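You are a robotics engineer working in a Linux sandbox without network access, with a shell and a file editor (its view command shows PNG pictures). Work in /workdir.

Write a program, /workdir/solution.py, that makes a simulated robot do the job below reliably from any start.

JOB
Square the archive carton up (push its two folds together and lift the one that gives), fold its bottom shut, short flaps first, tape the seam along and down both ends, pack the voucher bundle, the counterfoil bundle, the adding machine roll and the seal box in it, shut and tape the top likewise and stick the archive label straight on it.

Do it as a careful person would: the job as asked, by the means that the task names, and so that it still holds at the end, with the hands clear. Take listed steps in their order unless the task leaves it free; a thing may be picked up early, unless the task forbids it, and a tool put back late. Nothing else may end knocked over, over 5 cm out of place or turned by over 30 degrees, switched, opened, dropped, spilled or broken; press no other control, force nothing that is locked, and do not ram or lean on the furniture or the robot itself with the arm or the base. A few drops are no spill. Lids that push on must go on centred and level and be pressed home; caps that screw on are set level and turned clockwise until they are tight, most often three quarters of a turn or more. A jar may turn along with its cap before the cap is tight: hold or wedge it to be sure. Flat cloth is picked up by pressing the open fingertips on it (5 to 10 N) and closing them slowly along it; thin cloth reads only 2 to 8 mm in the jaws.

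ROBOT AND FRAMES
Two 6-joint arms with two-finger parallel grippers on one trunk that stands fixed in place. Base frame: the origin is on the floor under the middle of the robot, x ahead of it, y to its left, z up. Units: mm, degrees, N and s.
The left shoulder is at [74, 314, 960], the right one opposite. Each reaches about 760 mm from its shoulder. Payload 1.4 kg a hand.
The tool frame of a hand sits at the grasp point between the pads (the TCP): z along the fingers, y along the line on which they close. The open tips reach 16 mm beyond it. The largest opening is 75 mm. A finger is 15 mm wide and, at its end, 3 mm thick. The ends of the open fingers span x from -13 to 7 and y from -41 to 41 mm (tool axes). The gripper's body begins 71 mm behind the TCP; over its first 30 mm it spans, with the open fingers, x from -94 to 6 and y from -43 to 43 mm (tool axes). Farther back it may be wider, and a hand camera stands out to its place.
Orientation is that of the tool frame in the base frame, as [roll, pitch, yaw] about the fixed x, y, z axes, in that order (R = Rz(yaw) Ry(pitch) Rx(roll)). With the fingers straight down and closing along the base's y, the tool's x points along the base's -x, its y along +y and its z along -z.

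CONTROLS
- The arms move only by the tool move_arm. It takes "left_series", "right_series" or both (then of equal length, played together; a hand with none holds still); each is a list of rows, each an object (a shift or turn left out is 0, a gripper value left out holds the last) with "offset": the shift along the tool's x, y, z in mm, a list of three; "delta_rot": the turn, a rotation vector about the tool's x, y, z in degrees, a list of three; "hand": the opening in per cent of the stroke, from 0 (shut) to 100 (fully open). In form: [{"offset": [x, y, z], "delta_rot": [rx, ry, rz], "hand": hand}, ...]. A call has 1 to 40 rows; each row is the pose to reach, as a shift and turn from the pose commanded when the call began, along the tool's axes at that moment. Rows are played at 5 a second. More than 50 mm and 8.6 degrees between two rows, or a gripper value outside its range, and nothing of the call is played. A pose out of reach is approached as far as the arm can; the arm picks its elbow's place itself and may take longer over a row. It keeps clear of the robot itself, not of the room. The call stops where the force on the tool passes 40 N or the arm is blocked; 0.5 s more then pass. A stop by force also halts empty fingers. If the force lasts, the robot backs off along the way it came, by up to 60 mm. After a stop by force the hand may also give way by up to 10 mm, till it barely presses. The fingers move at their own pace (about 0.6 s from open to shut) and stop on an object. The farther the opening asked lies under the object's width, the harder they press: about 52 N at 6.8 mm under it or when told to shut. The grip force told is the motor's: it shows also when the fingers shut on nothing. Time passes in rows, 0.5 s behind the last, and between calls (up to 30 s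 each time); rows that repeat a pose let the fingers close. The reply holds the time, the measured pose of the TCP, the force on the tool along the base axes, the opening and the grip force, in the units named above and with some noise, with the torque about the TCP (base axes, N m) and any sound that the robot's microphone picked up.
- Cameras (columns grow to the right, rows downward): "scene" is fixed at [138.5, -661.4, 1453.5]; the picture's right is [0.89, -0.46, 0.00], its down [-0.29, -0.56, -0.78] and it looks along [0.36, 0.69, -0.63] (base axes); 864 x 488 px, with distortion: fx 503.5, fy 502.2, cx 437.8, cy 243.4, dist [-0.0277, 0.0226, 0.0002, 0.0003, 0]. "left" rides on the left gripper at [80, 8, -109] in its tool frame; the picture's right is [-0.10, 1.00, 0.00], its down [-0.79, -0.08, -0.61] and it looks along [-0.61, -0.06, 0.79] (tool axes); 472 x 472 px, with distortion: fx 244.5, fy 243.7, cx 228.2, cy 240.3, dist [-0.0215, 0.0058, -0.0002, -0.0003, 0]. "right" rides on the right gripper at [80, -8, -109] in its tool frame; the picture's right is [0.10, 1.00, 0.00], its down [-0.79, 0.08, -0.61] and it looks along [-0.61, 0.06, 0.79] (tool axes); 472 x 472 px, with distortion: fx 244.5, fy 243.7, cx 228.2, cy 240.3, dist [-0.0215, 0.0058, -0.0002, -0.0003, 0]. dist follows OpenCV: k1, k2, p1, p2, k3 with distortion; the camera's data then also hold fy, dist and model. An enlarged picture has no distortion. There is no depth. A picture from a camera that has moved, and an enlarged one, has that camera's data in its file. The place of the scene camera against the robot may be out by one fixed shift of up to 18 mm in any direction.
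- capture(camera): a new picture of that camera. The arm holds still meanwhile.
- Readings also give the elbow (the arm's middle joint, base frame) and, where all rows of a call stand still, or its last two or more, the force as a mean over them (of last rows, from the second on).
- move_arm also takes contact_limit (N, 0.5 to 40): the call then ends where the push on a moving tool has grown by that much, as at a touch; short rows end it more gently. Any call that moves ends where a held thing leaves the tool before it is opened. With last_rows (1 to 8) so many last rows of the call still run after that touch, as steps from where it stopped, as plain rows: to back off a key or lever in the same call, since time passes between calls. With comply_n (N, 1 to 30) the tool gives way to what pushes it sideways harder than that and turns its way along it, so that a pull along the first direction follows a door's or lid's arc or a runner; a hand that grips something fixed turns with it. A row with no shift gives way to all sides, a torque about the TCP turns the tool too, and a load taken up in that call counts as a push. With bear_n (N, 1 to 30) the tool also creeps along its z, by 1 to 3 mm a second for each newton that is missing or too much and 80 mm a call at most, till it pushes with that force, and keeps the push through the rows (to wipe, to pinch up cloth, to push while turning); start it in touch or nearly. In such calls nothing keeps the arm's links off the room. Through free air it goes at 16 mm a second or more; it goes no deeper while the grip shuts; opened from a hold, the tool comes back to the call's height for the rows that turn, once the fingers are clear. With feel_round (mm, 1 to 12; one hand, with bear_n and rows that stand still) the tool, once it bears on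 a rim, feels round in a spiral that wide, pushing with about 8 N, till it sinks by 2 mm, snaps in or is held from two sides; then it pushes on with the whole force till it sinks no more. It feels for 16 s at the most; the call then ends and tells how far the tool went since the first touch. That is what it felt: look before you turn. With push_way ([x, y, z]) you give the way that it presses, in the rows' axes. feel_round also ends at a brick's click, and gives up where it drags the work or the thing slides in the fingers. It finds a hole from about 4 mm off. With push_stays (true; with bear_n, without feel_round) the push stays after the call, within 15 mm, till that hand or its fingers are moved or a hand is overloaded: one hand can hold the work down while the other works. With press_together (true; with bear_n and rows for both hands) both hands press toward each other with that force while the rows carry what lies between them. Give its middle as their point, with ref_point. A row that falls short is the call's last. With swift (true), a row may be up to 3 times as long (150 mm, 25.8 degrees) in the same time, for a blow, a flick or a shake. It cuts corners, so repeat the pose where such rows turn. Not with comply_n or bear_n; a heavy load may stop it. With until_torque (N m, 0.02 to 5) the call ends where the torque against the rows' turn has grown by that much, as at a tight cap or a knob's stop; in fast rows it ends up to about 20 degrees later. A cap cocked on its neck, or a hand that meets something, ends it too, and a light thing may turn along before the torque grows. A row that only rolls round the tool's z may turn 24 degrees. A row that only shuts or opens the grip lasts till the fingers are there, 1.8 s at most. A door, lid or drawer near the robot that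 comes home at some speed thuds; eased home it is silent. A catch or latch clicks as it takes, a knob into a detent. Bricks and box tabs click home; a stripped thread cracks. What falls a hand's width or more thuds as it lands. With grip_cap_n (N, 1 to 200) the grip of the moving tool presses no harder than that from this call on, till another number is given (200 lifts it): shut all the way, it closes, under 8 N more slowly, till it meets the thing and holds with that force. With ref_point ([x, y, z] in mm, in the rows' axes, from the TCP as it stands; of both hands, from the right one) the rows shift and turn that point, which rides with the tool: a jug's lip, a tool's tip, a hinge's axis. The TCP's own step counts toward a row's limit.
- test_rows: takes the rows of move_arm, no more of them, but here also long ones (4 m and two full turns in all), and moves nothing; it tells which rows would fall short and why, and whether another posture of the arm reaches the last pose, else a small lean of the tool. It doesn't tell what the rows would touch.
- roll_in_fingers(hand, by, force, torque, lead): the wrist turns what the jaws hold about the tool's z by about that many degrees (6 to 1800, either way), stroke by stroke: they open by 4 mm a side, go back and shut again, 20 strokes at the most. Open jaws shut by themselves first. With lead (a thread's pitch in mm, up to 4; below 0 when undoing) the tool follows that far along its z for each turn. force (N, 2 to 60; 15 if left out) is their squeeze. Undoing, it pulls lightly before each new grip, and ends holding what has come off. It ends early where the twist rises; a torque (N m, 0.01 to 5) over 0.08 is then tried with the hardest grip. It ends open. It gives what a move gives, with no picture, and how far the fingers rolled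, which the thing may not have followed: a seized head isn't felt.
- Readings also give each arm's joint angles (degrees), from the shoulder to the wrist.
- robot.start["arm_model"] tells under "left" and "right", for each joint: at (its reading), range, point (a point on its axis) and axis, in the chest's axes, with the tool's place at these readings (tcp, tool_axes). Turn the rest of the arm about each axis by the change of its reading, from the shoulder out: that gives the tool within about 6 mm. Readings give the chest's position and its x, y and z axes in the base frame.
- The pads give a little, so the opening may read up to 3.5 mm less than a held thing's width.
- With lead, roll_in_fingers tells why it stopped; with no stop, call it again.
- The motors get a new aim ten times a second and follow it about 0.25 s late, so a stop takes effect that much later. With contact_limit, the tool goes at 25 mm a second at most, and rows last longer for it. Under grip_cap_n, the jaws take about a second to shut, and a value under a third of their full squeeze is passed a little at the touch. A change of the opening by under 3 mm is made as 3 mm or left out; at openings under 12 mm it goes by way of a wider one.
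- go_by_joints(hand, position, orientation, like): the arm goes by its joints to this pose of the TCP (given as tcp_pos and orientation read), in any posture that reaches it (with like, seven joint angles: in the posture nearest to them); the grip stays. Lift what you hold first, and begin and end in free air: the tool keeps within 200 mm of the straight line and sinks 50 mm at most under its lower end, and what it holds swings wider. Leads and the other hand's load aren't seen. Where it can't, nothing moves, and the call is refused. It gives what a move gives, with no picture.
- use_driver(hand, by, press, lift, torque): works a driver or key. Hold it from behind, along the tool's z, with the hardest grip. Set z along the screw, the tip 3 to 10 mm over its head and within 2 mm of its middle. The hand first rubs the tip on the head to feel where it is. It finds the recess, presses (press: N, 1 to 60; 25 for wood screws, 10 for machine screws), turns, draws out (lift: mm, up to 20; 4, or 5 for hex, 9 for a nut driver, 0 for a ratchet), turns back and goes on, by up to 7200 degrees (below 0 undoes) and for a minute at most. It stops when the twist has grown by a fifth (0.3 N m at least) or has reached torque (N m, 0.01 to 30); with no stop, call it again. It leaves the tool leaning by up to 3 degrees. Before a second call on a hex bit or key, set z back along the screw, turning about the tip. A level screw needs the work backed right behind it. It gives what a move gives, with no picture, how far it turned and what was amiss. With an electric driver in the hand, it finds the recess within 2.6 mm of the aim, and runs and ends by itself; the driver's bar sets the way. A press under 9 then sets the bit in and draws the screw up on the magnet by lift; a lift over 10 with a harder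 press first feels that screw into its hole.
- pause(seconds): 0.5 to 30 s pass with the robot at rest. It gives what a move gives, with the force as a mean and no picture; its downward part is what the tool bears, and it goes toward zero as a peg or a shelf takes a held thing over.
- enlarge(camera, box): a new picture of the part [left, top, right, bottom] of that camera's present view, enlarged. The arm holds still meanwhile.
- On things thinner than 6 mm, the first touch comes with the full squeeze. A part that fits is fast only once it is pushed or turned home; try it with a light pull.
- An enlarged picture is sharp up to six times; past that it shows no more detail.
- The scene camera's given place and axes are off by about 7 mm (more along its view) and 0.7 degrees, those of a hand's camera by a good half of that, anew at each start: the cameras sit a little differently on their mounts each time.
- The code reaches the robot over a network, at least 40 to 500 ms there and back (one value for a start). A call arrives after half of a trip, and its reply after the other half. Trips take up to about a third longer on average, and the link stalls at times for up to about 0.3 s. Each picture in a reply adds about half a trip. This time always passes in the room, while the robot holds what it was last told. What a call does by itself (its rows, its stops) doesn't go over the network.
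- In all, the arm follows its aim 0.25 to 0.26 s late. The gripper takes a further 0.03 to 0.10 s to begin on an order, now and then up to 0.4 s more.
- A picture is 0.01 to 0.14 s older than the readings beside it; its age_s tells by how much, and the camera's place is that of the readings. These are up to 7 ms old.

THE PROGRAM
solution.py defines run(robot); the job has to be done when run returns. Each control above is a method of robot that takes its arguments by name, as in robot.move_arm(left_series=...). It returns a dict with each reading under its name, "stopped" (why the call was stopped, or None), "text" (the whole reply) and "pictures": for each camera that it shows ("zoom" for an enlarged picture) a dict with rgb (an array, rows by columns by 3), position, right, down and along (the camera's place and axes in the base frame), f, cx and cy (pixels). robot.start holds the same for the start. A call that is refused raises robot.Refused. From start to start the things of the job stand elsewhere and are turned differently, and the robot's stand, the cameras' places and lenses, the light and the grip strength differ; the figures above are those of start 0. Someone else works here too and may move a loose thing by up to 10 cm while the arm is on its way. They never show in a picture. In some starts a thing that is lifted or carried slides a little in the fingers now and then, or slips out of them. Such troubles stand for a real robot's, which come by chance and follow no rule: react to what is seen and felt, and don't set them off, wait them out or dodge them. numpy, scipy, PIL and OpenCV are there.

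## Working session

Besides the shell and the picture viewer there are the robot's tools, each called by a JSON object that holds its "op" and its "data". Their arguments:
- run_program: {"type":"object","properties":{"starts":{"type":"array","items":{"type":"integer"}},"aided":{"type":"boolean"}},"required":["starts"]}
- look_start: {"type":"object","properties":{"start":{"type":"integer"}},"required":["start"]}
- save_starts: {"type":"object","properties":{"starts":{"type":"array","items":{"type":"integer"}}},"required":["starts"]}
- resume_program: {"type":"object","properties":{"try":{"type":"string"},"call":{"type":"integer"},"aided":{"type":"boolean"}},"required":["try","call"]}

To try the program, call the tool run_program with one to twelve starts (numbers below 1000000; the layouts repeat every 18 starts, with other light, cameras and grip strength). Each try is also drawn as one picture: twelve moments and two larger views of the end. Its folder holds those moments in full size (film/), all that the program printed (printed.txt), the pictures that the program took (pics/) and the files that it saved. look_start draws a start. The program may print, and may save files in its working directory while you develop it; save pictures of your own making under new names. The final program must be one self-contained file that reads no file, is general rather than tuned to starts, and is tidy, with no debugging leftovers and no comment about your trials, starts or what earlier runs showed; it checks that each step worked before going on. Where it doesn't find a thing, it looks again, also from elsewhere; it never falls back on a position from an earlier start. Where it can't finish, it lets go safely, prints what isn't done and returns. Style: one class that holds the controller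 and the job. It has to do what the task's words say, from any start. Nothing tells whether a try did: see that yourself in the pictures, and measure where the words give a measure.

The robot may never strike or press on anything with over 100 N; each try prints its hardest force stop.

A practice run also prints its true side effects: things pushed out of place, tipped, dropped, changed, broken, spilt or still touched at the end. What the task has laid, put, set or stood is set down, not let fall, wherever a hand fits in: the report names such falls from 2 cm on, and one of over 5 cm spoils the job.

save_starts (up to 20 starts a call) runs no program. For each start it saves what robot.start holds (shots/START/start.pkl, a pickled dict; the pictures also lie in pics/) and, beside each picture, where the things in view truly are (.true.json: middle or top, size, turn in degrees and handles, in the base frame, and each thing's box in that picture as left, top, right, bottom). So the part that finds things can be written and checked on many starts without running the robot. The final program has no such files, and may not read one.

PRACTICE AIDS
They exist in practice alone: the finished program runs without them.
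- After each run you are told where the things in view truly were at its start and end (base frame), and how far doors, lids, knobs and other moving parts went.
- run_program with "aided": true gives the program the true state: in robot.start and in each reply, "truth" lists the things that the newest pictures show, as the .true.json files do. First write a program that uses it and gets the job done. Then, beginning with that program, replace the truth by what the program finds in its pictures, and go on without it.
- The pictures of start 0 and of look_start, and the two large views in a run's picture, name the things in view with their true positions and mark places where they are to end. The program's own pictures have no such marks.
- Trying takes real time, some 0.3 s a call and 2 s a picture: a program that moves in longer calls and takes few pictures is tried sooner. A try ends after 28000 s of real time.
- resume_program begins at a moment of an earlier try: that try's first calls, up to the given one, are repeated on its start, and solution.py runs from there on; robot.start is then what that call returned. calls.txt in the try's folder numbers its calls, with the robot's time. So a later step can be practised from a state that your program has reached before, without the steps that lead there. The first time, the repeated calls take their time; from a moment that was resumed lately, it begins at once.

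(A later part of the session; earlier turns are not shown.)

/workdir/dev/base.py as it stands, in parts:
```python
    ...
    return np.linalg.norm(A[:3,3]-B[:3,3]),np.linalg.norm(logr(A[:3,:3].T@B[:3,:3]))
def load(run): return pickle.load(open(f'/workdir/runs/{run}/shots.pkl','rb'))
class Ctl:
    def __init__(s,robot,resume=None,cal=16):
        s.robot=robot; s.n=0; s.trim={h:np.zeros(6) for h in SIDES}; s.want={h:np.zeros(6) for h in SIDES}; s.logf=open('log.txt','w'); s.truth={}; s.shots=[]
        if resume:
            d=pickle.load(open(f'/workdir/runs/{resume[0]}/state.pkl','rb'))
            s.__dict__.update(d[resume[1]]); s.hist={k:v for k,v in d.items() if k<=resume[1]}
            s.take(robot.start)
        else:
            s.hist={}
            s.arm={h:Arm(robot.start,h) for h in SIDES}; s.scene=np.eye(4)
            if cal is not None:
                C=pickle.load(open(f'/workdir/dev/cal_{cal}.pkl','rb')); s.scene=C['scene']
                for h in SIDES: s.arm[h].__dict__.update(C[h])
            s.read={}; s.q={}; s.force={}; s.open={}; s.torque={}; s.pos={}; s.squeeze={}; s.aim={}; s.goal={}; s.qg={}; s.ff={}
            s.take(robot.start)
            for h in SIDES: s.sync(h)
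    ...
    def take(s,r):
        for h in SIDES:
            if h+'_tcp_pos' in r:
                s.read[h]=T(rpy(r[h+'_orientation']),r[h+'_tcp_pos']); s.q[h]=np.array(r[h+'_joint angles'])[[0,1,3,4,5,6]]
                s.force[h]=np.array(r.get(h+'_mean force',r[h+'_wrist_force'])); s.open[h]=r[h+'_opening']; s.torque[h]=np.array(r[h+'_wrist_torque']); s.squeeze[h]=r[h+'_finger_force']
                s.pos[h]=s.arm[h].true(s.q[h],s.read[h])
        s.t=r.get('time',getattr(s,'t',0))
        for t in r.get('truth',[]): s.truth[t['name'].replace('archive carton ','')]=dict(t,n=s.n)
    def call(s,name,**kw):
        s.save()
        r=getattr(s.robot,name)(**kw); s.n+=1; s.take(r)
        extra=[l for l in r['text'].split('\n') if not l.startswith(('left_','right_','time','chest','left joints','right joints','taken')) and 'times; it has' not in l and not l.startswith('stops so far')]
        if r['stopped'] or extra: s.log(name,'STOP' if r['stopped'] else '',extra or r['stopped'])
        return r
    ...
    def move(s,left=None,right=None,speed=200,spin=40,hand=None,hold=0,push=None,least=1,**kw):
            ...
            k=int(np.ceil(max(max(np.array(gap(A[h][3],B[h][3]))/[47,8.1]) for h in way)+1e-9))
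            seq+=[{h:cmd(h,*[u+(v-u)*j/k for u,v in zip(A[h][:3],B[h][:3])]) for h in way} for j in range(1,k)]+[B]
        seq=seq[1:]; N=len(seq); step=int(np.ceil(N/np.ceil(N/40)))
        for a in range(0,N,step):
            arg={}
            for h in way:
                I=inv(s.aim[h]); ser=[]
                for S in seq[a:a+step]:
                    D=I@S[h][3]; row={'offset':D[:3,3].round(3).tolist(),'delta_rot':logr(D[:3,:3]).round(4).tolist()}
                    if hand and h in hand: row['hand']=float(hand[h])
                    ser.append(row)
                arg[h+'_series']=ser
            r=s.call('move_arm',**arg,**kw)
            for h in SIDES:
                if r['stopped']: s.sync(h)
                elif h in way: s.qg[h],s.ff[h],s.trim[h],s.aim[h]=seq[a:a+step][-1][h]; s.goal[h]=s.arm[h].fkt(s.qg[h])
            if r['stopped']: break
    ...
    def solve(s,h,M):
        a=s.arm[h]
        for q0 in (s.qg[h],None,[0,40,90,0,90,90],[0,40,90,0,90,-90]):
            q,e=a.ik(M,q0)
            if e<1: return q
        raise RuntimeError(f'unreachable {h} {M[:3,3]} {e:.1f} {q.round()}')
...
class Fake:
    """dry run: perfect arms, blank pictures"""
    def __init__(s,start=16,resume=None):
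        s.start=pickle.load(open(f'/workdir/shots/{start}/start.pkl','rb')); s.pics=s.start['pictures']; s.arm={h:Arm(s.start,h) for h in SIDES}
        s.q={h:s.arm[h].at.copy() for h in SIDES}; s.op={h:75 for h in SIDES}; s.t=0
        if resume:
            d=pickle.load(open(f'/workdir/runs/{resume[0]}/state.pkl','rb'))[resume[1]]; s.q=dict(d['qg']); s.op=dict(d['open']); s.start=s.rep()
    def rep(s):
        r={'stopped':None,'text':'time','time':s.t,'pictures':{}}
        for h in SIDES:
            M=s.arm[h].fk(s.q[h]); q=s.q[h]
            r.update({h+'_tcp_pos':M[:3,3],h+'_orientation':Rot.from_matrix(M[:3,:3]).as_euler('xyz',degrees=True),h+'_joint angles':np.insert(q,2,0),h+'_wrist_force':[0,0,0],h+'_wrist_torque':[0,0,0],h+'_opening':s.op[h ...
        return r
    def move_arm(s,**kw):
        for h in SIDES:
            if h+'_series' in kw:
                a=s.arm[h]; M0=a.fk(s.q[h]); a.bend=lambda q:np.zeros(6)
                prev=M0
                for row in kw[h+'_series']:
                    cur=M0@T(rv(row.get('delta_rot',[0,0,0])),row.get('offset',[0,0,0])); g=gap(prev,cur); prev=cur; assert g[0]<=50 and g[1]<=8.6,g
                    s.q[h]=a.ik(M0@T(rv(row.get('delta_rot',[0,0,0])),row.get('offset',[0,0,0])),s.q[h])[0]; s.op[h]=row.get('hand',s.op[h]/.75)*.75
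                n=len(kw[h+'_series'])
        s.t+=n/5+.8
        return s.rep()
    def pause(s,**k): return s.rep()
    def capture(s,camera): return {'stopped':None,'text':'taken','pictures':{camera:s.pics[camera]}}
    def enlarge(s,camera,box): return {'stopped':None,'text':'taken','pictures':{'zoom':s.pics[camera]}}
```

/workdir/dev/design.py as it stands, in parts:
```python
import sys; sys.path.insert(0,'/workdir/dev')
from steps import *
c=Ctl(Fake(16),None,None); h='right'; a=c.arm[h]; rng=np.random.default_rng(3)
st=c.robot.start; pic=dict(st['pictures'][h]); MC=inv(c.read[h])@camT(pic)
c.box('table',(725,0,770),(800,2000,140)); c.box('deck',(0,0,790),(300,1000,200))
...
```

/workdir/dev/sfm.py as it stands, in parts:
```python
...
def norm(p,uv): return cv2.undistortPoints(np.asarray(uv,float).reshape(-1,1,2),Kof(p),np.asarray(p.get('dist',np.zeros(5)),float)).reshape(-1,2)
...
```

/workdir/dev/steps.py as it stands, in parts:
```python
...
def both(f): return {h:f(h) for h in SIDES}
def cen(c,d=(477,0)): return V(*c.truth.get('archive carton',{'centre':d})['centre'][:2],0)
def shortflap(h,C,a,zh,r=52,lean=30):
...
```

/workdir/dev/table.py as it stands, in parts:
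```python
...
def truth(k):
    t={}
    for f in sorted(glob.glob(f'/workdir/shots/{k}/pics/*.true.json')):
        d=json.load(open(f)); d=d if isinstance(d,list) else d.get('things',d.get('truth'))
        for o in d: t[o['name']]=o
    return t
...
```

```bash
mkdir -p /workdir/src; cd /workdir/src; cat > a_head.py <<'E'
"""Erect, pack, tape and label the archive carton with two soft arms.

Units are mm, degrees and N. A pose is a 4 x 4 matrix in the base frame. The carton's frame
stands on the desk under its middle, with y along its length.
"""
import itertools
from types import SimpleNamespace

import cv2
import numpy as np
from scipy.ndimage import map_coordinates
from scipy.spatial.transform import Rotation

HANDS = ('left', 'right')
SIDE = {'left': 1, 'right': -1}
OTHER = {'left': 'right', 'right': 'left'}

# Arm: degrees per N m that the servos give and that the links bend unseen by the readings.
GIVE = np.degrees(1 / np.array([80, 80, 80, 12, 10.5, 10]))
FLEX = np.array([0, .06, .08, .3, .6, 0])
POSTURES = ([0, 40, 90, 0, 90, 0], [0, 40, 90, 0, 90, 90], [0, 40, 90, 0, 90, -90],
            [0, 60, 60, -40, 30, 0], [0, 60, 60, -40, 150, 0])
# Postures of the right arm from which it sees the desk; the left arm mirrors them.
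SURVEY = ([41, -14, 87, 79, 117, 90], [-42, 39, 85, 84, 28, 90], [-53, 19, 109, 81, 27, 58],
          [64, -18, 131, 76, 154, -42], [-7, 9, 148, -65, 55, -53], [-54, -23, 104, 68, 26, -90],
          [-20, 20, 103, 79, 35, -111], [5, 20, 95, 62, 90, 0])
# Balls (x, y, z, radius) that fill a finger and the gripper's body, in the tool frame.
FINGER = np.array([[2, 0, 11, 4], [0, 0, -2, 7], [-2, 0, -18, 9], [-20, 0, -16, 7], [-4, 0, -38, 11],
                   [-26, 0, -38, 11], [-46, 0, -38, 9], [-70, 0, -54, 11]], float)
PALM = np.array([[x, y, -77, 17] for x in (-77, -43, -9) for y in (-28, 0, 28)]
                + [[-44, 0, z, 30] for z in (-110, -140, -170)] + [[-44, y, -108, 12] for y in (-38, 38)]
                + [[84, 0, -116, 20], [55, 0, -116, 10], [30, 0, -118, 10], [5, 0, -120, 10]], float)

DESK = 750
LEAFLET_LEAN = 36


def vec(*values):
    return np.array(values, float)


def unit(v):
    v = np.asarray(v, float)
    return v / np.linalg.norm(v, axis=-1, keepdims=True)


def cross(a, b):
    return vec(a[1] * b[2] - a[2] * b[1], a[2] * b[0] - a[0] * b[2], a[0] * b[1] - a[1] * b[0])


def sin(degrees):
    return np.sin(np.radians(degrees))


def cos(degrees):
    return np.cos(np.radians(degrees))


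def rot(x=0., y=0., z=0.):
    """The rotation matrix of a rotation vector."""
    return cv2.Rodrigues(np.radians(vec(x, y, z)))[0]


def rotvec(matrix):
    v = vec(matrix[2, 1] - matrix[1, 2], matrix[0, 2] - matrix[2, 0], matrix[1, 0] - matrix[0, 1]) / 2
    sine, cosine = np.linalg.norm(v), (np.trace(matrix) - 1) / 2
    if cosine < -.99:
        return Rotation.from_matrix(matrix).as_rotvec(degrees=True)
    return np.degrees(v * (np.arctan2(sine, cosine) / sine if sine > 1e-12 else 1))


def pose(rotation, position=(0, 0, 0), point=None):
    """The pose with this rotation whose own point (else its origin) lies at position."""
    result = np.eye(4)
    result[:3, :3], result[:3, 3] = rotation, position
    if point is not None:
        result[:3, 3] -= rotation @ vec(*point)
    return result


def frame(x=0., y=0., z=0., yaw=0.):
    return pose(rot(z=yaw), (x, y, z))


def nudge(six):
    return pose(rot(*six[:3]), six[3:6])


def inverse(p):
    return pose(p[:3, :3].T, -p[:3, 3] @ p[:3, :3])


def apply(p, points):
    return np.asarray(points, float) @ p[:3, :3].T + p[:3, 3]


def yaw_of(p):
    return np.degrees(np.arctan2(p[1, 0], p[0, 0]))


def shifted(p, x=0., y=0., z=0.):
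    return frame(x, y, z) @ p


def backed(p, distance):
    """A tool pose drawn back along its fingers."""
    return p @ frame(z=-distance)


def turned(p, vector):
    """A pose turned about its own origin by a rotation vector in base axes."""
    return pose(rot(*vector) @ p[:3, :3], p[:3, 3])


def blend(a, b, t):
    turn = rot(*rotvec(a[:3, :3].T @ b[:3, :3]) * t)
    return pose(a[:3, :3] @ turn, a[:3, 3] * (1 - t) + b[:3, 3] * t)


def apart(a, b):
    """The distance and the angle between two poses."""
    return vec(np.linalg.norm(a[:3, 3] - b[:3, 3]), np.linalg.norm(rotvec(a[:3, :3].T @ b[:3, :3])))


def facing(z, x):
    """The rotation with this z axis whose x axis is as near to x as can be."""
    z, x = unit(z), vec(*x)
    x = unit(x - z * (x @ z))
    return np.c_[x, cross(z, x), z]


def leaning(heading, lean, roll=0.):
    """Fingers that point down and, by the angle lean, toward heading; unrolled, the camera is below."""
    return rot(z=heading) @ rot(y=-lean) @ np.diag([-1., 1, -1]) @ rot(z=roll)


def both(function):
    return {hand: function(hand) for hand in HANDS}


def project(shot, points):
    """The pixels at which a picture shows points."""
    local = (np.asarray(points, float) - shot.pose[:3, 3]) @ shot.pose[:3, :3]
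    depth = np.maximum(local[..., 2], 1e-3)
    x, y = np.clip(local[..., 0] / depth, -3, 3), np.clip(local[..., 1] / depth, -3, 3)
    k1, k2, p1, p2 = shot.dist[:4]
    r = x * x + y * y
    gain = 1 + k1 * r + k2 * r * r
    return np.stack([shot.lens[0, 2] + shot.lens[0, 0] * (x * gain + 2 * p1 * x * y + p2 * (r + 2 * x * x)),
                     shot.lens[1, 2] + shot.lens[1, 1] * (y * gain + p1 * (r + 2 * y * y) + 2 * p2 * x * y)], -1)


def rectify(shot, image, plane, size, step):
    """An image of a picture as it looks on the xy plane of a pose, at step mm a pixel."""
    u, v = np.meshgrid(np.arange(0, size[0], step), np.arange(0, size[1], step))
    pixels = project(shot, apply(plane, np.stack([u, v, 0 * u], -1))).astype(np.float32)
    return cv2.remap(image, pixels[..., 0], pixels[..., 1], cv2.INTER_LINEAR)


def least_squares(errors, x, prior, sigma, scale, rounds):
    """Robust Gauss-Newton fit of errors(x), drawn toward a prior; also the errors that are left."""
    x, sigma = np.array(x, float), np.asarray(sigma, float)
    for _ in range(rounds):
        error = errors(x)
        slope = np.array([(errors(x + step) - error) / 1e-3 for step in 1e-3 * np.eye(len(x))])
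        weighted = slope / (1 + (error / scale) ** 2)
        x -= np.linalg.solve(weighted @ slope.T + np.diag(sigma ** -2.), weighted @ error + (x - prior) / sigma ** 2)
    return x, errors(x)


E
cat > b_motion.py <<'E'
class CartonJob:
    """The controller of both arms, their eyes and the job. A step that goes wrong raises RuntimeError."""

    def __init__(self, robot):
        self.robot = robot
        self.arms = both(lambda hand: self.read_model(robot.start, hand))
        self.scene = SimpleNamespace(mount=np.eye(4), shot=None)
        self.obstacles = {}
        self.heard = ''
        self.note(robot.start)
        for hand in HANDS:
            self.adopt(hand)
        self.scene.shot = self.read_picture('scene', robot.start['pictures']['scene'])

    # ------------------------------------------------------------------ the arms' model

    @staticmethod
    def read_model(start, hand):
        model, joints, chest = start['arm_model'][hand], [0, 1, 3, 4, 5, 6], vec(*start['chest position'])
        u, _, vt = np.linalg.svd(np.array(model['tool_axes']).T)
        return SimpleNamespace(
            zero=np.array(model['at'])[joints], limits=np.array(model['range'])[joints].T,
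            points=np.array(model['point'])[joints] + chest, axes=unit(np.array(model['axis'])[joints]),
            tool=pose(u @ vt, model['tcp'] + chest), offsets=np.zeros(6), base=np.zeros(3), flex=1.,
            mount=np.eye(4), weight=0., weight_at=np.zeros(3), contact=vec(0, 0, 12), load=np.zeros((0, 4)))

    def links(self, hand, q):
        """How each link has moved from the model's posture."""
        arm, link, links = self.arms[hand], np.eye(4), []
        for axis, point, angle in zip(arm.axes, arm.points, q - arm.zero):
            link = link @ pose(rot(*axis * angle), point, point)
            links.append(link)
        return links

    def read_pose(self, hand, q):
        """The tool's pose as the robot reads it at these joint angles."""
        return self.links(hand, q)[-1] @ self.arms[hand].tool

    def sag(self, hand, q):
        """The angles by which the links bend under their own weight."""
        arm, links = self.arms[hand], self.links(hand, q)
        centres = np.vstack([(arm.points[1:4] + arm.points[2:5]) / 2, arm.points[5],
                             arm.points[5] + 50 * arm.tool[:3, 2]])
        torque, moment, mass = np.zeros(6), np.zeros(3), 0
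        for i, link_mass in ((5, .7), (4, .4), (3, .45), (2, 1.), (1, 1.5)):
            moment, mass = moment + link_mass * apply(links[i], centres[i - 1]), mass + link_mass
            lever = (moment - mass * apply(links[i], arm.points[i])) / 1000
            torque[i] = cross(lever, (0, 0, -9.81)) @ (links[i][:3, :3] @ arm.axes[i])
        return FLEX * torque

    def bend(self, hand, q):
        return self.arms[hand].offsets + self.arms[hand].flex * self.sag(hand, q)

    def true_pose(self, hand, q):
        return shifted(self.read_pose(hand, q + self.bend(hand, q)), *self.arms[hand].base)

    def jacobian(self, hand, q, point=(0, 0, 0)):
        """The tool's pose, and how a point of it shifts (m) and turns for a radian of each joint."""
        arm, links = self.arms[hand], self.links(hand, q)
        tool = links[-1] @ arm.tool
        place, columns = apply(tool, point), []
        for link, axis, on_axis in zip(links, arm.axes, arm.points):
            axis = link[:3, :3] @ axis
            columns.append([*cross(axis, place - apply(link, on_axis)) / 1000, *axis])
        return tool, np.array(columns).T

    def inverse_kinematics(self, hand, target, q, rounds=30):
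        """The joint angles near q that put the tool truly at target, and by how much they miss it."""
        arm, q = self.arms[hand], np.array(q, float)
        for i in range(rounds):
            if i < 2 or i % 3 == 0:
                bend = self.bend(hand, q)
            tool, slope = self.jacobian(hand, q + bend)
            slope *= vec(1000, 1000, 1000, 200, 200, 200)[:, None]
            error = np.r_[target[:3, 3] - arm.base - tool[:3, 3],
                          200 * np.radians(rotvec(target[:3, :3] @ tool[:3, :3].T))]
            if np.linalg.norm(error) < .05:
                break
            step = np.degrees(np.linalg.solve(slope.T @ slope + 4 * np.eye(6), slope.T @ error))
            q = np.clip(q + step * min(1, 25 / abs(step).max()), *arm.limits)
        return q, np.linalg.norm(error)

    def posture(self, hand, target, spare=0.):
        """Joint angles for a pose, spare degrees inside their limits, or None."""
        arm = self.arms[hand]
        reach = target[:3, 3] - arm.points[0]
        heading = vec(-np.degrees(np.arctan2(reach[1], reach[0])), 0, 0, 0, 0, 0)
        for seed in (arm.goal_q, *(heading + p for p in POSTURES)):
            q, miss = self.inverse_kinematics(hand, target, seed, 20)
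            if miss < 1 and min(*q - arm.limits[0], *arm.limits[1] - q) >= spare:
                return q
        return None

    def eased(self, hand, target, spare=1.5):
        """The pose, with its fingers tilted away from the shoulder no more than the arm needs."""
        outward = unit((target[:3, 3] - self.arms[hand].points[0]) * (1, 1, 0))
        for tilt in range(0, 50, 2):
            result = turned(target, cross(outward, (0, 0, tilt)))
            if self.posture(hand, result, spare) is not None:
                return result
        raise RuntimeError(f'the {hand} hand cannot reach {target[:3, 3].round()}')

    def balls(self, hand, q, opening=None):
        """Balls that fill the arm and what it holds; those of the two fingers come first."""
        arm = self.arms[hand]
        links = self.links(hand, q + arm.offsets)
        opening = arm.opening if opening is None else opening
        spread = np.outer(opening / 2 + .6 * FINGER[:, 3], (0, 1, 0, 0))
        tool = np.vstack([FINGER + spread, FINGER - spread, PALM, arm.load])
        tool[:, :3] = apply(links[-1] @ arm.tool, tool[:, :3])
        _, shoulder, elbow, wrist, knuckle, _ = map(apply, links, arm.points)
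        housing = elbow + 50 * cross(unit(wrist - elbow), links[2][:3, :3] @ arm.axes[2])
        balls = np.vstack([tool, [*knuckle, 40], [*knuckle - 40 * links[4][:3, :3] @ arm.axes[4], 38],
                           np.c_[np.linspace(housing, wrist, 6), [74, 72, 60, 50, 44, 42]],
                           np.c_[np.linspace(shoulder, elbow, 5), [48, 48, 46, 52, 70]]])
        return balls + (*arm.base, 0)

    def add_obstacle(self, name, centre, size):
        self.obstacles[name] = (centre, vec(*size) / 2)

    def clearance(self, balls, others=None):
        """The least room between these balls and the obstacles or other balls."""
        room = 999
        for centre, half in self.obstacles.values():
            outside = abs((balls[:, :3] - centre[:3, 3]) @ centre[:3, :3]) - half
            distance = np.linalg.norm(np.maximum(outside, 0), axis=1) + np.minimum(outside.max(1), 0)
            room = min(room, (distance - balls[:, 3]).min())
        if others is not None:
            distance = np.linalg.norm(balls[:, None, :3] - others[None, :, :3], axis=2)
            room = min(room, (distance - balls[:, 3:] - others[:, 3]).min())
        return room

    # ------------------------------------------------------------------ motion

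    def call(self, control, **arguments):
        reply = getattr(self.robot, control)(**arguments)
        self.note(reply)
        return reply

    def note(self, reply):
        self.heard += ''.join(line for line in reply['text'].split('\n') if line.startswith('heard'))
        for hand, arm in self.arms.items():
            if hand + '_tcp_pos' in reply:
                arm.q = np.array(reply[hand + '_joint angles'])[[0, 1, 3, 4, 5, 6]]
                arm.opening, arm.force = reply[hand + '_opening'], vec(*reply[hand + '_wrist_force'])

    def where(self, hand):
        return self.true_pose(hand, self.arms[hand].q)

    def goal(self, hand):
        return self.true_pose(hand, self.arms[hand].goal_q)

    def adopt(self, hand):
        """Take the measured pose as the commanded one, as the robot does at a stop."""
        arm = self.arms[hand]
        arm.goal_q, arm.command, arm.exact = arm.q.copy(), self.read_pose(hand, arm.q), False
        arm.push, arm.trim, arm.next_trim = np.zeros(3), np.zeros(6), np.zeros(6)

    def anchor(self, hand):
        """In free air, give an absolute command, so that the commanded pose is known exactly."""
        arm = self.arms[hand]
        command = self.command(hand, arm.goal_q, np.zeros(3), np.zeros(6))
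        angles = Rotation.from_matrix(command[:3, :3]).as_euler('xyz', degrees=True)
        try:
            self.call('go_by_joints', hand=hand, position=command[:3, 3].tolist(), orientation=angles.tolist(),
                      like=np.insert(arm.goal_q, 2, 0).tolist())
        except self.robot.Refused:
            return
        arm.command, arm.exact = command, True
        arm.push, arm.trim, arm.next_trim = np.zeros(3), np.zeros(6), np.zeros(6)

    def command(self, hand, q, push, trim):
        """The pose to command so that the soft arm, at q, carries its load and pushes with this force."""
        arm = self.arms[hand]
        torque = push @ self.jacobian(hand, q, arm.contact)[1][:3]
        if arm.weight:
            torque += arm.weight * self.jacobian(hand, q, arm.weight_at)[1][2]
        return self.read_pose(hand, q + GIVE * torque + trim)

    def firm(self, hand, normal=None):
        """With the next move, make up for the arm's lag, except along the normal of what it touches."""
        arm = self.arms[hand]
        lag = arm.goal_q - arm.q
        if normal is not None:
            slope = normal @ self.jacobian(hand, arm.q, arm.contact)[1][:3]
            lag = lag - GIVE * slope * (slope @ lag) / (slope @ (GIVE * slope))
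        most = GIVE * (8, 8, 8, 2, 2, 2)
        arm.next_trim = np.clip(arm.trim + .8 * lag, -most, most)

    def plan(self, ways, speed, spin, least):
        """The joint angles of each row along straight lines through the hands' waypoints."""
        count = max(map(len, ways.values()))
        ways = {hand: [self.goal(hand)] + way + way[-1:] * (count - len(way)) for hand, way in ways.items()}
        rows = {hand: [self.arms[hand].goal_q] for hand in ways}
        for i in range(count):
            length = max((apart(*way[i:i + 2]) * 5 / (speed, spin)).max() for way in ways.values())
            steps = max(least, int(np.ceil(length - 1e-3)))
            for (hand, way), j in itertools.product(ways.items(), range(steps)):
                target = blend(way[i], way[i + 1], (j + 1) / steps)
                q, miss = self.inverse_kinematics(hand, target, rows[hand][-1])
                if miss > 12:
                    raise RuntimeError(f'the {hand} hand cannot reach {target[:3, 3].round()}')
                rows[hand].append(q)
        return rows

    def move(self, left=None, right=None, speed=200, spin=40, least=1, **options):
        """Move the hands along straight lines through true poses, one or a list of them for each."""
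        ways = {hand: way if isinstance(way, list) else [way]
                for hand, way in zip(HANDS, (left, right)) if way is not None}
        self.play(self.plan(ways, speed, spin, least), **options)

    def play(self, rows, push=None, opening=None, hold=0, **options):
        """Play rows of joint angles. A hand's push (N) grows evenly on the way and stays after it."""
        states = {}
        for hand, angles in rows.items():
            arm = self.arms[hand]
            force = (push or {}).get(hand, arm.push)
            if not np.any(force) and np.any(arm.push):
                arm.next_trim = np.zeros(6)
            states[hand] = np.c_[angles, np.linspace(np.r_[arm.push, arm.trim], np.r_[force, arm.next_trim],
                                                     len(angles))]
        steps = [both(lambda hand: (None, self.arms[hand].command))]
        for i in range(1, len(angles)):
            for parts in itertools.count(1):
                new = [{hand: (state, self.command(hand, *np.split(state, (6, 9))))
                        for hand, state in ((h, s[i - 1] + (s[i] - s[i - 1]) * t) for h, s in states.items())}
                       for t in np.linspace(0, 1, parts + 1)[1:]]
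                if parts > 8 or all((apart(a[hand][1], b[hand][1]) < (49, 8.4)).all()
                                    for a, b in zip(steps[-1:] + new, new) for hand in rows):
                    break
            steps += new
        steps = steps[1:] + steps[-1:] * hold
        for chunk in np.array_split(steps, -(-len(steps) // 40)):
            series = {hand + '_series': [self.row(hand, step[hand][1], opening) for step in chunk] for hand in rows}
            stopped = self.call('move_arm', **series, **options)['stopped']
            if stopped:
                for hand in HANDS:
                    self.adopt(hand)
                raise RuntimeError(stopped)
            for hand in rows:
                arm = self.arms[hand]
                (arm.goal_q, arm.push, arm.trim), arm.command = np.split(chunk[-1][hand][0], (6, 9)), chunk[-1][hand][1]

    def row(self, hand, command, opening):
        change = inverse(self.arms[hand].command) @ command
        row = {'offset': change[:3, 3].tolist(), 'delta_rot': rotvec(change[:3, :3]).tolist()}
        if opening and hand in opening:
            row['hand'] = float(np.clip(opening[hand] / .75, 0, 100))
        return row

    def grip(self, hand, opening, cap=200):
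        """Open the fingers to so many mm, or shut them with a force of cap at most."""
        arm = self.arms[hand]
        self.call('move_arm', grip_cap_n=cap, **{hand + '_series': [self.row(hand, arm.command, {hand: opening})]})
        return arm.opening

    def route(self, hand, end, opening, others):
        """Postures that lead from the present one to end, clear of the obstacles and of other balls."""
        arm = self.arms[hand]
        ends = (arm.goal_q, end)
        rooms = [self.clearance(self.balls(hand, q, opening), others) for q in ends]

        def clear(way):
            return all(self.clearance(self.balls(hand, q, opening), others)
                       >= min(18, *(room - 1 + abs(q - e).max() / 2 for room, e in zip(rooms, ends)))
                       for a, b in zip(way, way[1:]) for q in np.linspace(a, b, int(abs(b - a).max() / 3) + 2)[1:])

        def detours():
            yield []
            for d in (40, 80, 130, 190):
                up, back = ([self.inverse_kinematics(hand, away(self.true_pose(hand, q)), q)[0] for q in ends]
                            for away in (lambda p: shifted(p, -.2 * d, 0, d), lambda p: backed(p, .6 * d)))
                yield from (up[:1], up[1:], up, [back[0], up[1]], [up[0], back[1]], back)
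            random = np.random.default_rng(0)
            for _ in range(300):
                spread = random.uniform(.3, 1.5) * vec(15, 25, 25, 25, 20, 15)
                yield [np.clip(random.normal(q, spread), arm.limits[0] + 3, arm.limits[1] - 3) for q in ends]

        for via in detours():
            if clear([ends[0], *via, end]):
                return np.array([ends[0], *via, end])
        raise RuntimeError(f'the {hand} hand finds no free way')

    def travel(self, left=None, right=None, opening=None):
        """Go through free air to a pose or a posture for each hand, together where there is room for it."""
        ends = {hand: end if np.ndim(end) == 1 else self.posture(hand, end)
                for hand, end in zip(HANDS, (left, right)) if end is not None}
        if any(end is None for end in ends.values()):
            raise RuntimeError('a pose is out of reach')
        widths = both(lambda hand: max(self.arms[hand].opening, (opening or {}).get(hand, 0)))
        ways = {hand: self.route(hand, end, widths[hand],
                                 self.balls(OTHER[hand], ends.get(OTHER[hand], self.arms[OTHER[hand]].goal_q)))
                for hand, end in ends.items()}
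        turns = {hand: np.r_[0, np.cumsum(abs(np.diff(way, axis=0)).max(1) + 1e-6)] for hand, way in ways.items()}
        count = int(max(turn[-1] for turn in turns.values()) / 7) + 3
        rows = {hand: np.array([np.interp(np.linspace(0, turn[-1], count), turn, joint) for joint in ways[hand].T]).T
                for hand, turn in turns.items()}
        if len(rows) == 2 and any(self.meet(*pair) for pair in zip(*rows.values())):
            order = sorted(HANDS, key=lambda hand: self.meet(**{hand: ends[hand]}))
            for hand in order:
                self.travel(opening=opening, **{hand: ends[hand]})
            return
        self.play(rows, opening=opening, push={hand: np.zeros(3) for hand in rows})
        for hand in rows:
            if not self.arms[hand].exact and self.clearance(self.balls(hand, ends[hand])) > 12:
                self.anchor(hand)

    def meet(self, left=None, right=None):
        """Whether the arms touch each other in these postures, or else in their present ones."""
        a, b = (self.balls(hand, self.arms[hand].goal_q if q is None else q) for hand, q in zip(HANDS, (left, right)))
        return (np.linalg.norm(a[:, None, :3] - b[None, :, :3], axis=2) - a[:, 3:] - b[:, 3]).min() < 5

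    # ------------------------------------------------------------------ pictures

    def read_picture(self, camera, picture):
        u, _, vt = np.linalg.svd(np.c_[picture['right'], picture['down'], picture['along']])
        lens = np.array([[picture['f'], 0, picture['cx']], [0, picture.get('fy', picture['f']), picture['cy']],
                         [0, 0, 1]])
        shot = SimpleNamespace(camera=camera, rgb=np.ascontiguousarray(picture['rgb']), lens=lens,
                               dist=vec(*picture.get('dist', [0] * 5)), told=pose(u @ vt, picture['position']),
                               q=both(lambda hand: self.arms[hand].q), free=None,
                               opening=both(lambda hand: self.arms[hand].opening))
        if camera != 'scene':
            shot.told = inverse(self.read_pose(camera, shot.q[camera])) @ shot.told
        self.place_picture(shot)
        return shot

    def place_picture(self, shot):
        """Work out the camera's true pose, and which pixels the arms leave free."""
        free = np.ones(shot.rgb.shape[:2], np.uint8)
        if shot.camera == 'scene':
            shot.pose = shot.told @ self.scene.mount
        else:
            tool = self.true_pose(shot.camera, shot.q[shot.camera])
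            shot.pose = tool @ shot.told @ self.arms[shot.camera].mount
            finger = np.array([(9, -3, 18), (-5, -3, 18), (9, 6, 18), (-5, 6, 18), (9, -3, -60), (9, 30, -60),
                               (-96, -3, -55), (-96, 24, -55)]) + (0, shot.opening[shot.camera] / 2, 0)
            body = list(itertools.product((-96, 9), (-53, 53), (-58, -135)))
            for part in (finger, finger * (1, -1, 1), body):
                outline = cv2.convexHull(project(shot, apply(tool, part)).round().astype(np.int32))
                cv2.fillConvexPoly(free, outline, 0)
        for hand in HANDS:
            balls = self.balls(hand, shot.q[hand], shot.opening[hand])
            if hand == shot.camera:
                balls = balls[2 * len(FINGER) + len(PALM):]
            for ball in balls:
                sight = ball[:3] - shot.pose[:3, 3]
                if sight @ shot.pose[:3, 2] > .5 * np.linalg.norm(sight) > .6 * ball[3]:
                    axes = facing(sight, shot.pose[:3, 0] + .01)[:, :2].T * (1.15 * ball[3] + 4)
                    rim = ball[:3] + np.c_[cos(np.arange(0, 360, 30)), sin(np.arange(0, 360, 30))] @ axes
                    cv2.fillConvexPoly(free, np.clip(project(shot, rim), -9000, 9000).round().astype(np.int32), 0)
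        shot.free = cv2.erode(free, np.ones((5, 5)), borderValue=0)

    def capture(self, hand):
        return self.read_picture(hand, self.call('capture', camera=hand)['pictures'][hand])

    def enlarge(self, centre, radius):
        """Pictures of a place by the scene camera: one, or none if it does not see the place."""
        shot = self.scene.shot
        self.place_picture(shot)
        size, pixel = shot.rgb.shape[1::-1], project(shot, centre)
        half = shot.lens[0, 0] * radius / np.linalg.norm(shot.pose[:3, 3] - centre)
        low, high = np.clip([pixel - half, pixel + half], 0, size).astype(int)
        if min(high - low) < max(20, half / 2):
            return []
        reply = self.call('enlarge', camera='scene', box=[*low.tolist(), *high.tolist()])
        return [self.read_picture('scene', reply['pictures']['zoom'])]

    def survey(self):
        """Pictures of the desk from many postures, taken well above anything that stands on it."""
        self.add_obstacle('deck', frame(0, 0, 790), (300, 1000, 200))
        self.add_obstacle('desk', frame(650, 0, 750), (800, 2000, 200))
        self.add_obstacle('leaflet', pose(rot(y=LEAFLET_LEAN), (680, -75, 883)), (20, 720, 340))
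        shots = []
        for i, q in enumerate(SURVEY):
            self.travel(vec(*q) * (-1, 1, 1, 1, -1, -1) + (0, 0, 0, 0, 180, 0), vec(*q), both(lambda hand: 0))
            shots += [self.capture(hand) for hand in HANDS]
            if i in (3, 5):
                shots += self.enlarge(vec(740, -70, 880), 300) + self.enlarge(vec(470, -90, 770), 520)
        return shots

E
cat > z_tail.py <<'E'

def run(robot):
    CartonJob(robot).run()
E
cat > /workdir/dev/build.sh <<'E'
#!/bin/bash
cat /workdir/src/[a-z]_*.py > /workdir/dev/job.py
E
bash /workdir/dev/build.sh
cat > /workdir/dev/wrap.py <<'E'
"""dev wrapper: logging, truth, saved pictures, resume"""
import sys,os,pickle,copy,time,traceback
sys.path.insert(0,'/workdir/dev')
from job import *
from PIL import Image
np.set_printoptions(suppress=True,linewidth=170,precision=1)
class Dev(CartonJob):
    def __init__(s,robot,resume=None):
        s.n=0; s.t=0; s.truth={}; s.logf=open('log.txt','w'); s.shots=[]; s.hist={}; s.t0=time.time()
        if resume:
            d=pickle.load(open(f'/workdir/runs/{resume[0]}/state.pkl','rb'))
            s.__dict__.update(d[resume[1]]); s.hist={k:v for k,v in d.items() if k<=resume[1]}; s.robot=robot; s.note(robot.start)
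        else: super().__init__(robot)
    def log(s,*a): print(f'[{s.n} t={s.t:.0f} w={time.time()-s.t0:.0f}]',*a,file=s.logf,flush=True)
    def mark(s,tag=''):
        s.hist[s.n]=copy.deepcopy({k:v for k,v in s.__dict__.items() if k not in('robot','logf','hist','shots','t0')}); s.log('MARK',tag)
        pickle.dump(s.hist,open('state.pkl','wb'))
    def close(s):
        s.mark('END'); pickle.dump(s.shots,open('shots.pkl','wb'))
    def note(s,r):
        super().note(r); s.t=r.get('time',s.t)
        for t in r.get('truth') or []: s.truth[t['name'].replace('archive carton ','')]=dict(t,n=s.n)
    def call(s,name,**kw):
        s.n+=1
        try: r=super().call(name,**kw)
        except Exception as e: s.n-=1; s.log('REFUSED',name,e); raise
        extra=[l for l in r['text'].split('\n') if not l.startswith(('left_','right_','time','chest','left joints','right joints','taken')) and 'times; it has' not in l and not l.startswith('stops so far')]
        if r['stopped'] or extra: s.log(name,'STOP' if r['stopped'] else '',extra or r['stopped'])
        return r
    def read_picture(s,camera,picture):
        p=super().read_picture(camera,picture); p.n=s.n; p.truth=copy.deepcopy(s.truth); s.shots.append(p); return p
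    def status(s,tag='',hs=HANDS):
        for h in ([hs] if isinstance(hs,str) else hs):
            a=s.arms[h]; s.log(tag,h[0],'p',s.where(h)[:3,3],'lag',s.goal(h)[:3,3]-s.where(h)[:3,3],round(apart(s.goal(h),s.where(h))[1],1),'F',a.force,'op',a.opening)
    def angles(s,tag=''):
        t=s.truth.get('archive carton',{})
        s.log(tag,'carton',t.get('centre'),t.get('yaw'),t.get('tilt'),t.get('n'),' '.join(k.replace(' flap','').replace(' bottom','B').replace(' top','T').replace(' wall','W')+'=%d'%v['now']+('' if v['n']==s.n else '?') for k,v in sorted(s.truth.items()) if 'now' in v and 'drawer' not in k))
class Fake:
    """dry run: perfect arms, blank pictures"""
    class Refused(Exception): pass
    def __init__(s,start=16):
        s.start=pickle.load(open(f'/workdir/shots/{start}/start.pkl','rb')); s.pics=s.start['pictures']; s.k=CartonJob(s); s.t=0
        s.q=both(lambda h:s.k.arms[h].q); s.op=both(lambda h:75.); s.cmd=both(lambda h:s.k.arms[h].command)
        s.told=both(lambda h:s.k.read_picture(h,s.pics[h]).told)
        for a in s.k.arms.values(): a.flex=0
    def rep(s):
        r={'stopped':None,'text':'time','time':s.t,'pictures':{}}
        for h in HANDS: r.update({h+'_tcp_pos':0,h+'_joint angles':np.insert(s.q[h],2,0),h+'_wrist_force':[0,0,0],h+'_opening':s.op[h]})
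        return r
    def move_arm(s,**kw):
        for h in HANDS:
            if h+'_series' in kw:
                prev=M0=s.cmd[h]; n=len(kw[h+'_series']); assert n<=40
                for row in kw[h+'_series']:
                    cur=M0@pose(rot(*row['delta_rot']),row['offset']); g=apart(prev,cur); prev=cur; assert g[0]<=50 and g[1]<=8.6,g
                    s.q[h]=s.k.inverse_kinematics(h,cur,s.q[h])[0]; s.op[h]=row.get('hand',s.op[h]/.75)*.75
                s.cmd[h]=cur
        s.t+=n/5+.8
        return s.rep()
    def go_by_joints(s,hand,position,orientation,like):
        s.cmd[hand]=pose(Rotation.from_euler('xyz',orientation,degrees=True).as_matrix(),position); return s.rep()
    def pause(s,seconds): s.t+=seconds; return s.rep()
    def capture(s,camera):
        C=s.k.read_pose(camera,s.q[camera])@s.told[camera]; s.t+=.5
        return {'stopped':None,'text':'taken','pictures':{camera:dict(s.pics[camera],position=C[:3,3],right=C[:3,0],down=C[:3,1],along=C[:3,2])}}
    def enlarge(s,camera,box): s.t+=.5; return {'stopped':None,'text':'taken','pictures':{'zoom':s.pics[camera]}}
E
cat > /workdir/solution.py <<'E'
import sys
sys.path.insert(0,'/workdir/dev')
from wrap import *
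def run(robot):
    c=Dev(robot); cap=c.capture
    def capture(h):
        c.status('view',h); return cap(h)
    try:
        c.capture=capture; c.survey(); del c.capture
    finally: c.close()
E
mkdir -p /tmp/dry; cd /tmp/dry; time python3 -c "
import sys; sys.path.insert(0,'/workdir')
import solution; from wrap import *
solution.run(Fake(16))"; cat log.txt
```

```text
[3 t=4 w=0] view l p [ 299.1  460.4 1127.6] lag [ 0. -0.  0.] 0.0 F [0. 0. 0.] op 0.0
[4 t=4 w=0] view r p [ 299.2 -139.5 1127.5] lag [ 0. -0. -0.] 0.0 F [0. 0. 0.] op 0.0
[6 t=11 w=0] view l p [445.8 177.9 972.4] lag [ 0. -0.  0.] 0.0 F [0. 0. 0.] op 0.0
[7 t=11 w=0] view r p [ 445.9 -422.2  972.3] lag [ 0. -0.  0.] 0.0 F [0. 0. 0.] op 0.0
[9 t=14 w=0] view l p [ 347.2  193.1 1012. ] lag [ 0.  0. -0.] 0.0 F [0. 0. 0.] op 0.0
[10 t=14 w=0] view r p [ 347.2 -407.  1012. ] lag [ 0.  0. -0.] 0.0 F [0. 0. 0.] op 0.0
[12 t=24 w=0] view l p [ 265.1  350.7 1054. ] lag [ 0. -0. -0.] 0.0 F [0. 0. 0.] op 0.0
[13 t=24 w=0] view r p [ 265.1 -249.3 1053.9] lag [ 0. -0. -0.] 0.0 F [0. 0. 0.] op 0.0
[17 t=31 w=0] view l p [504.7 312.6 977.4] lag [ 0. -0.  0.] 0.0 F [0. 0. 0.] op 0.0
[18 t=31 w=0] view r p [ 504.9 -287.4  977.2] lag [ 0. -0.  0.] 0.0 F [0. 0. 0.] op 0.0
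[20 t=37 w=1] view l p [ 309.   178.  1136.9] lag [ 0. -0. -0.] 0.0 F [0. 0. 0.] op 0.0
[21 t=37 w=1] view r p [ 308.9 -422.1 1136.8] lag [ 0. -0. -0.] 0.0 F [0. 0. 0.] op 0.0
[25 t=42 w=1] view l p [366.5 307.8 927.1] lag [ 0. -0.  0.] 0.0 F [0. 0. 0.] op 0.0
[26 t=42 w=1] view r p [ 366.4 -292.3  927. ] lag [ 0. -0.  0.] 0.0 F [0. 0. 0.] op 0.0
[28 t=47 w=1] view l p [382.5 328.3 912.6] lag [ 0.  0. -0.] 0.0 F [0. 0. 0.] op 0.0
[29 t=47 w=1] view r p [ 382.5 -271.7  912.5] lag [ 0.  0. -0.] 0.0 F [0. 0. 0.] op 0.0
[30 t=47 w=1] MARK END
real	0m1.213s
user	0m1.286s
sys	0m0.071s
```

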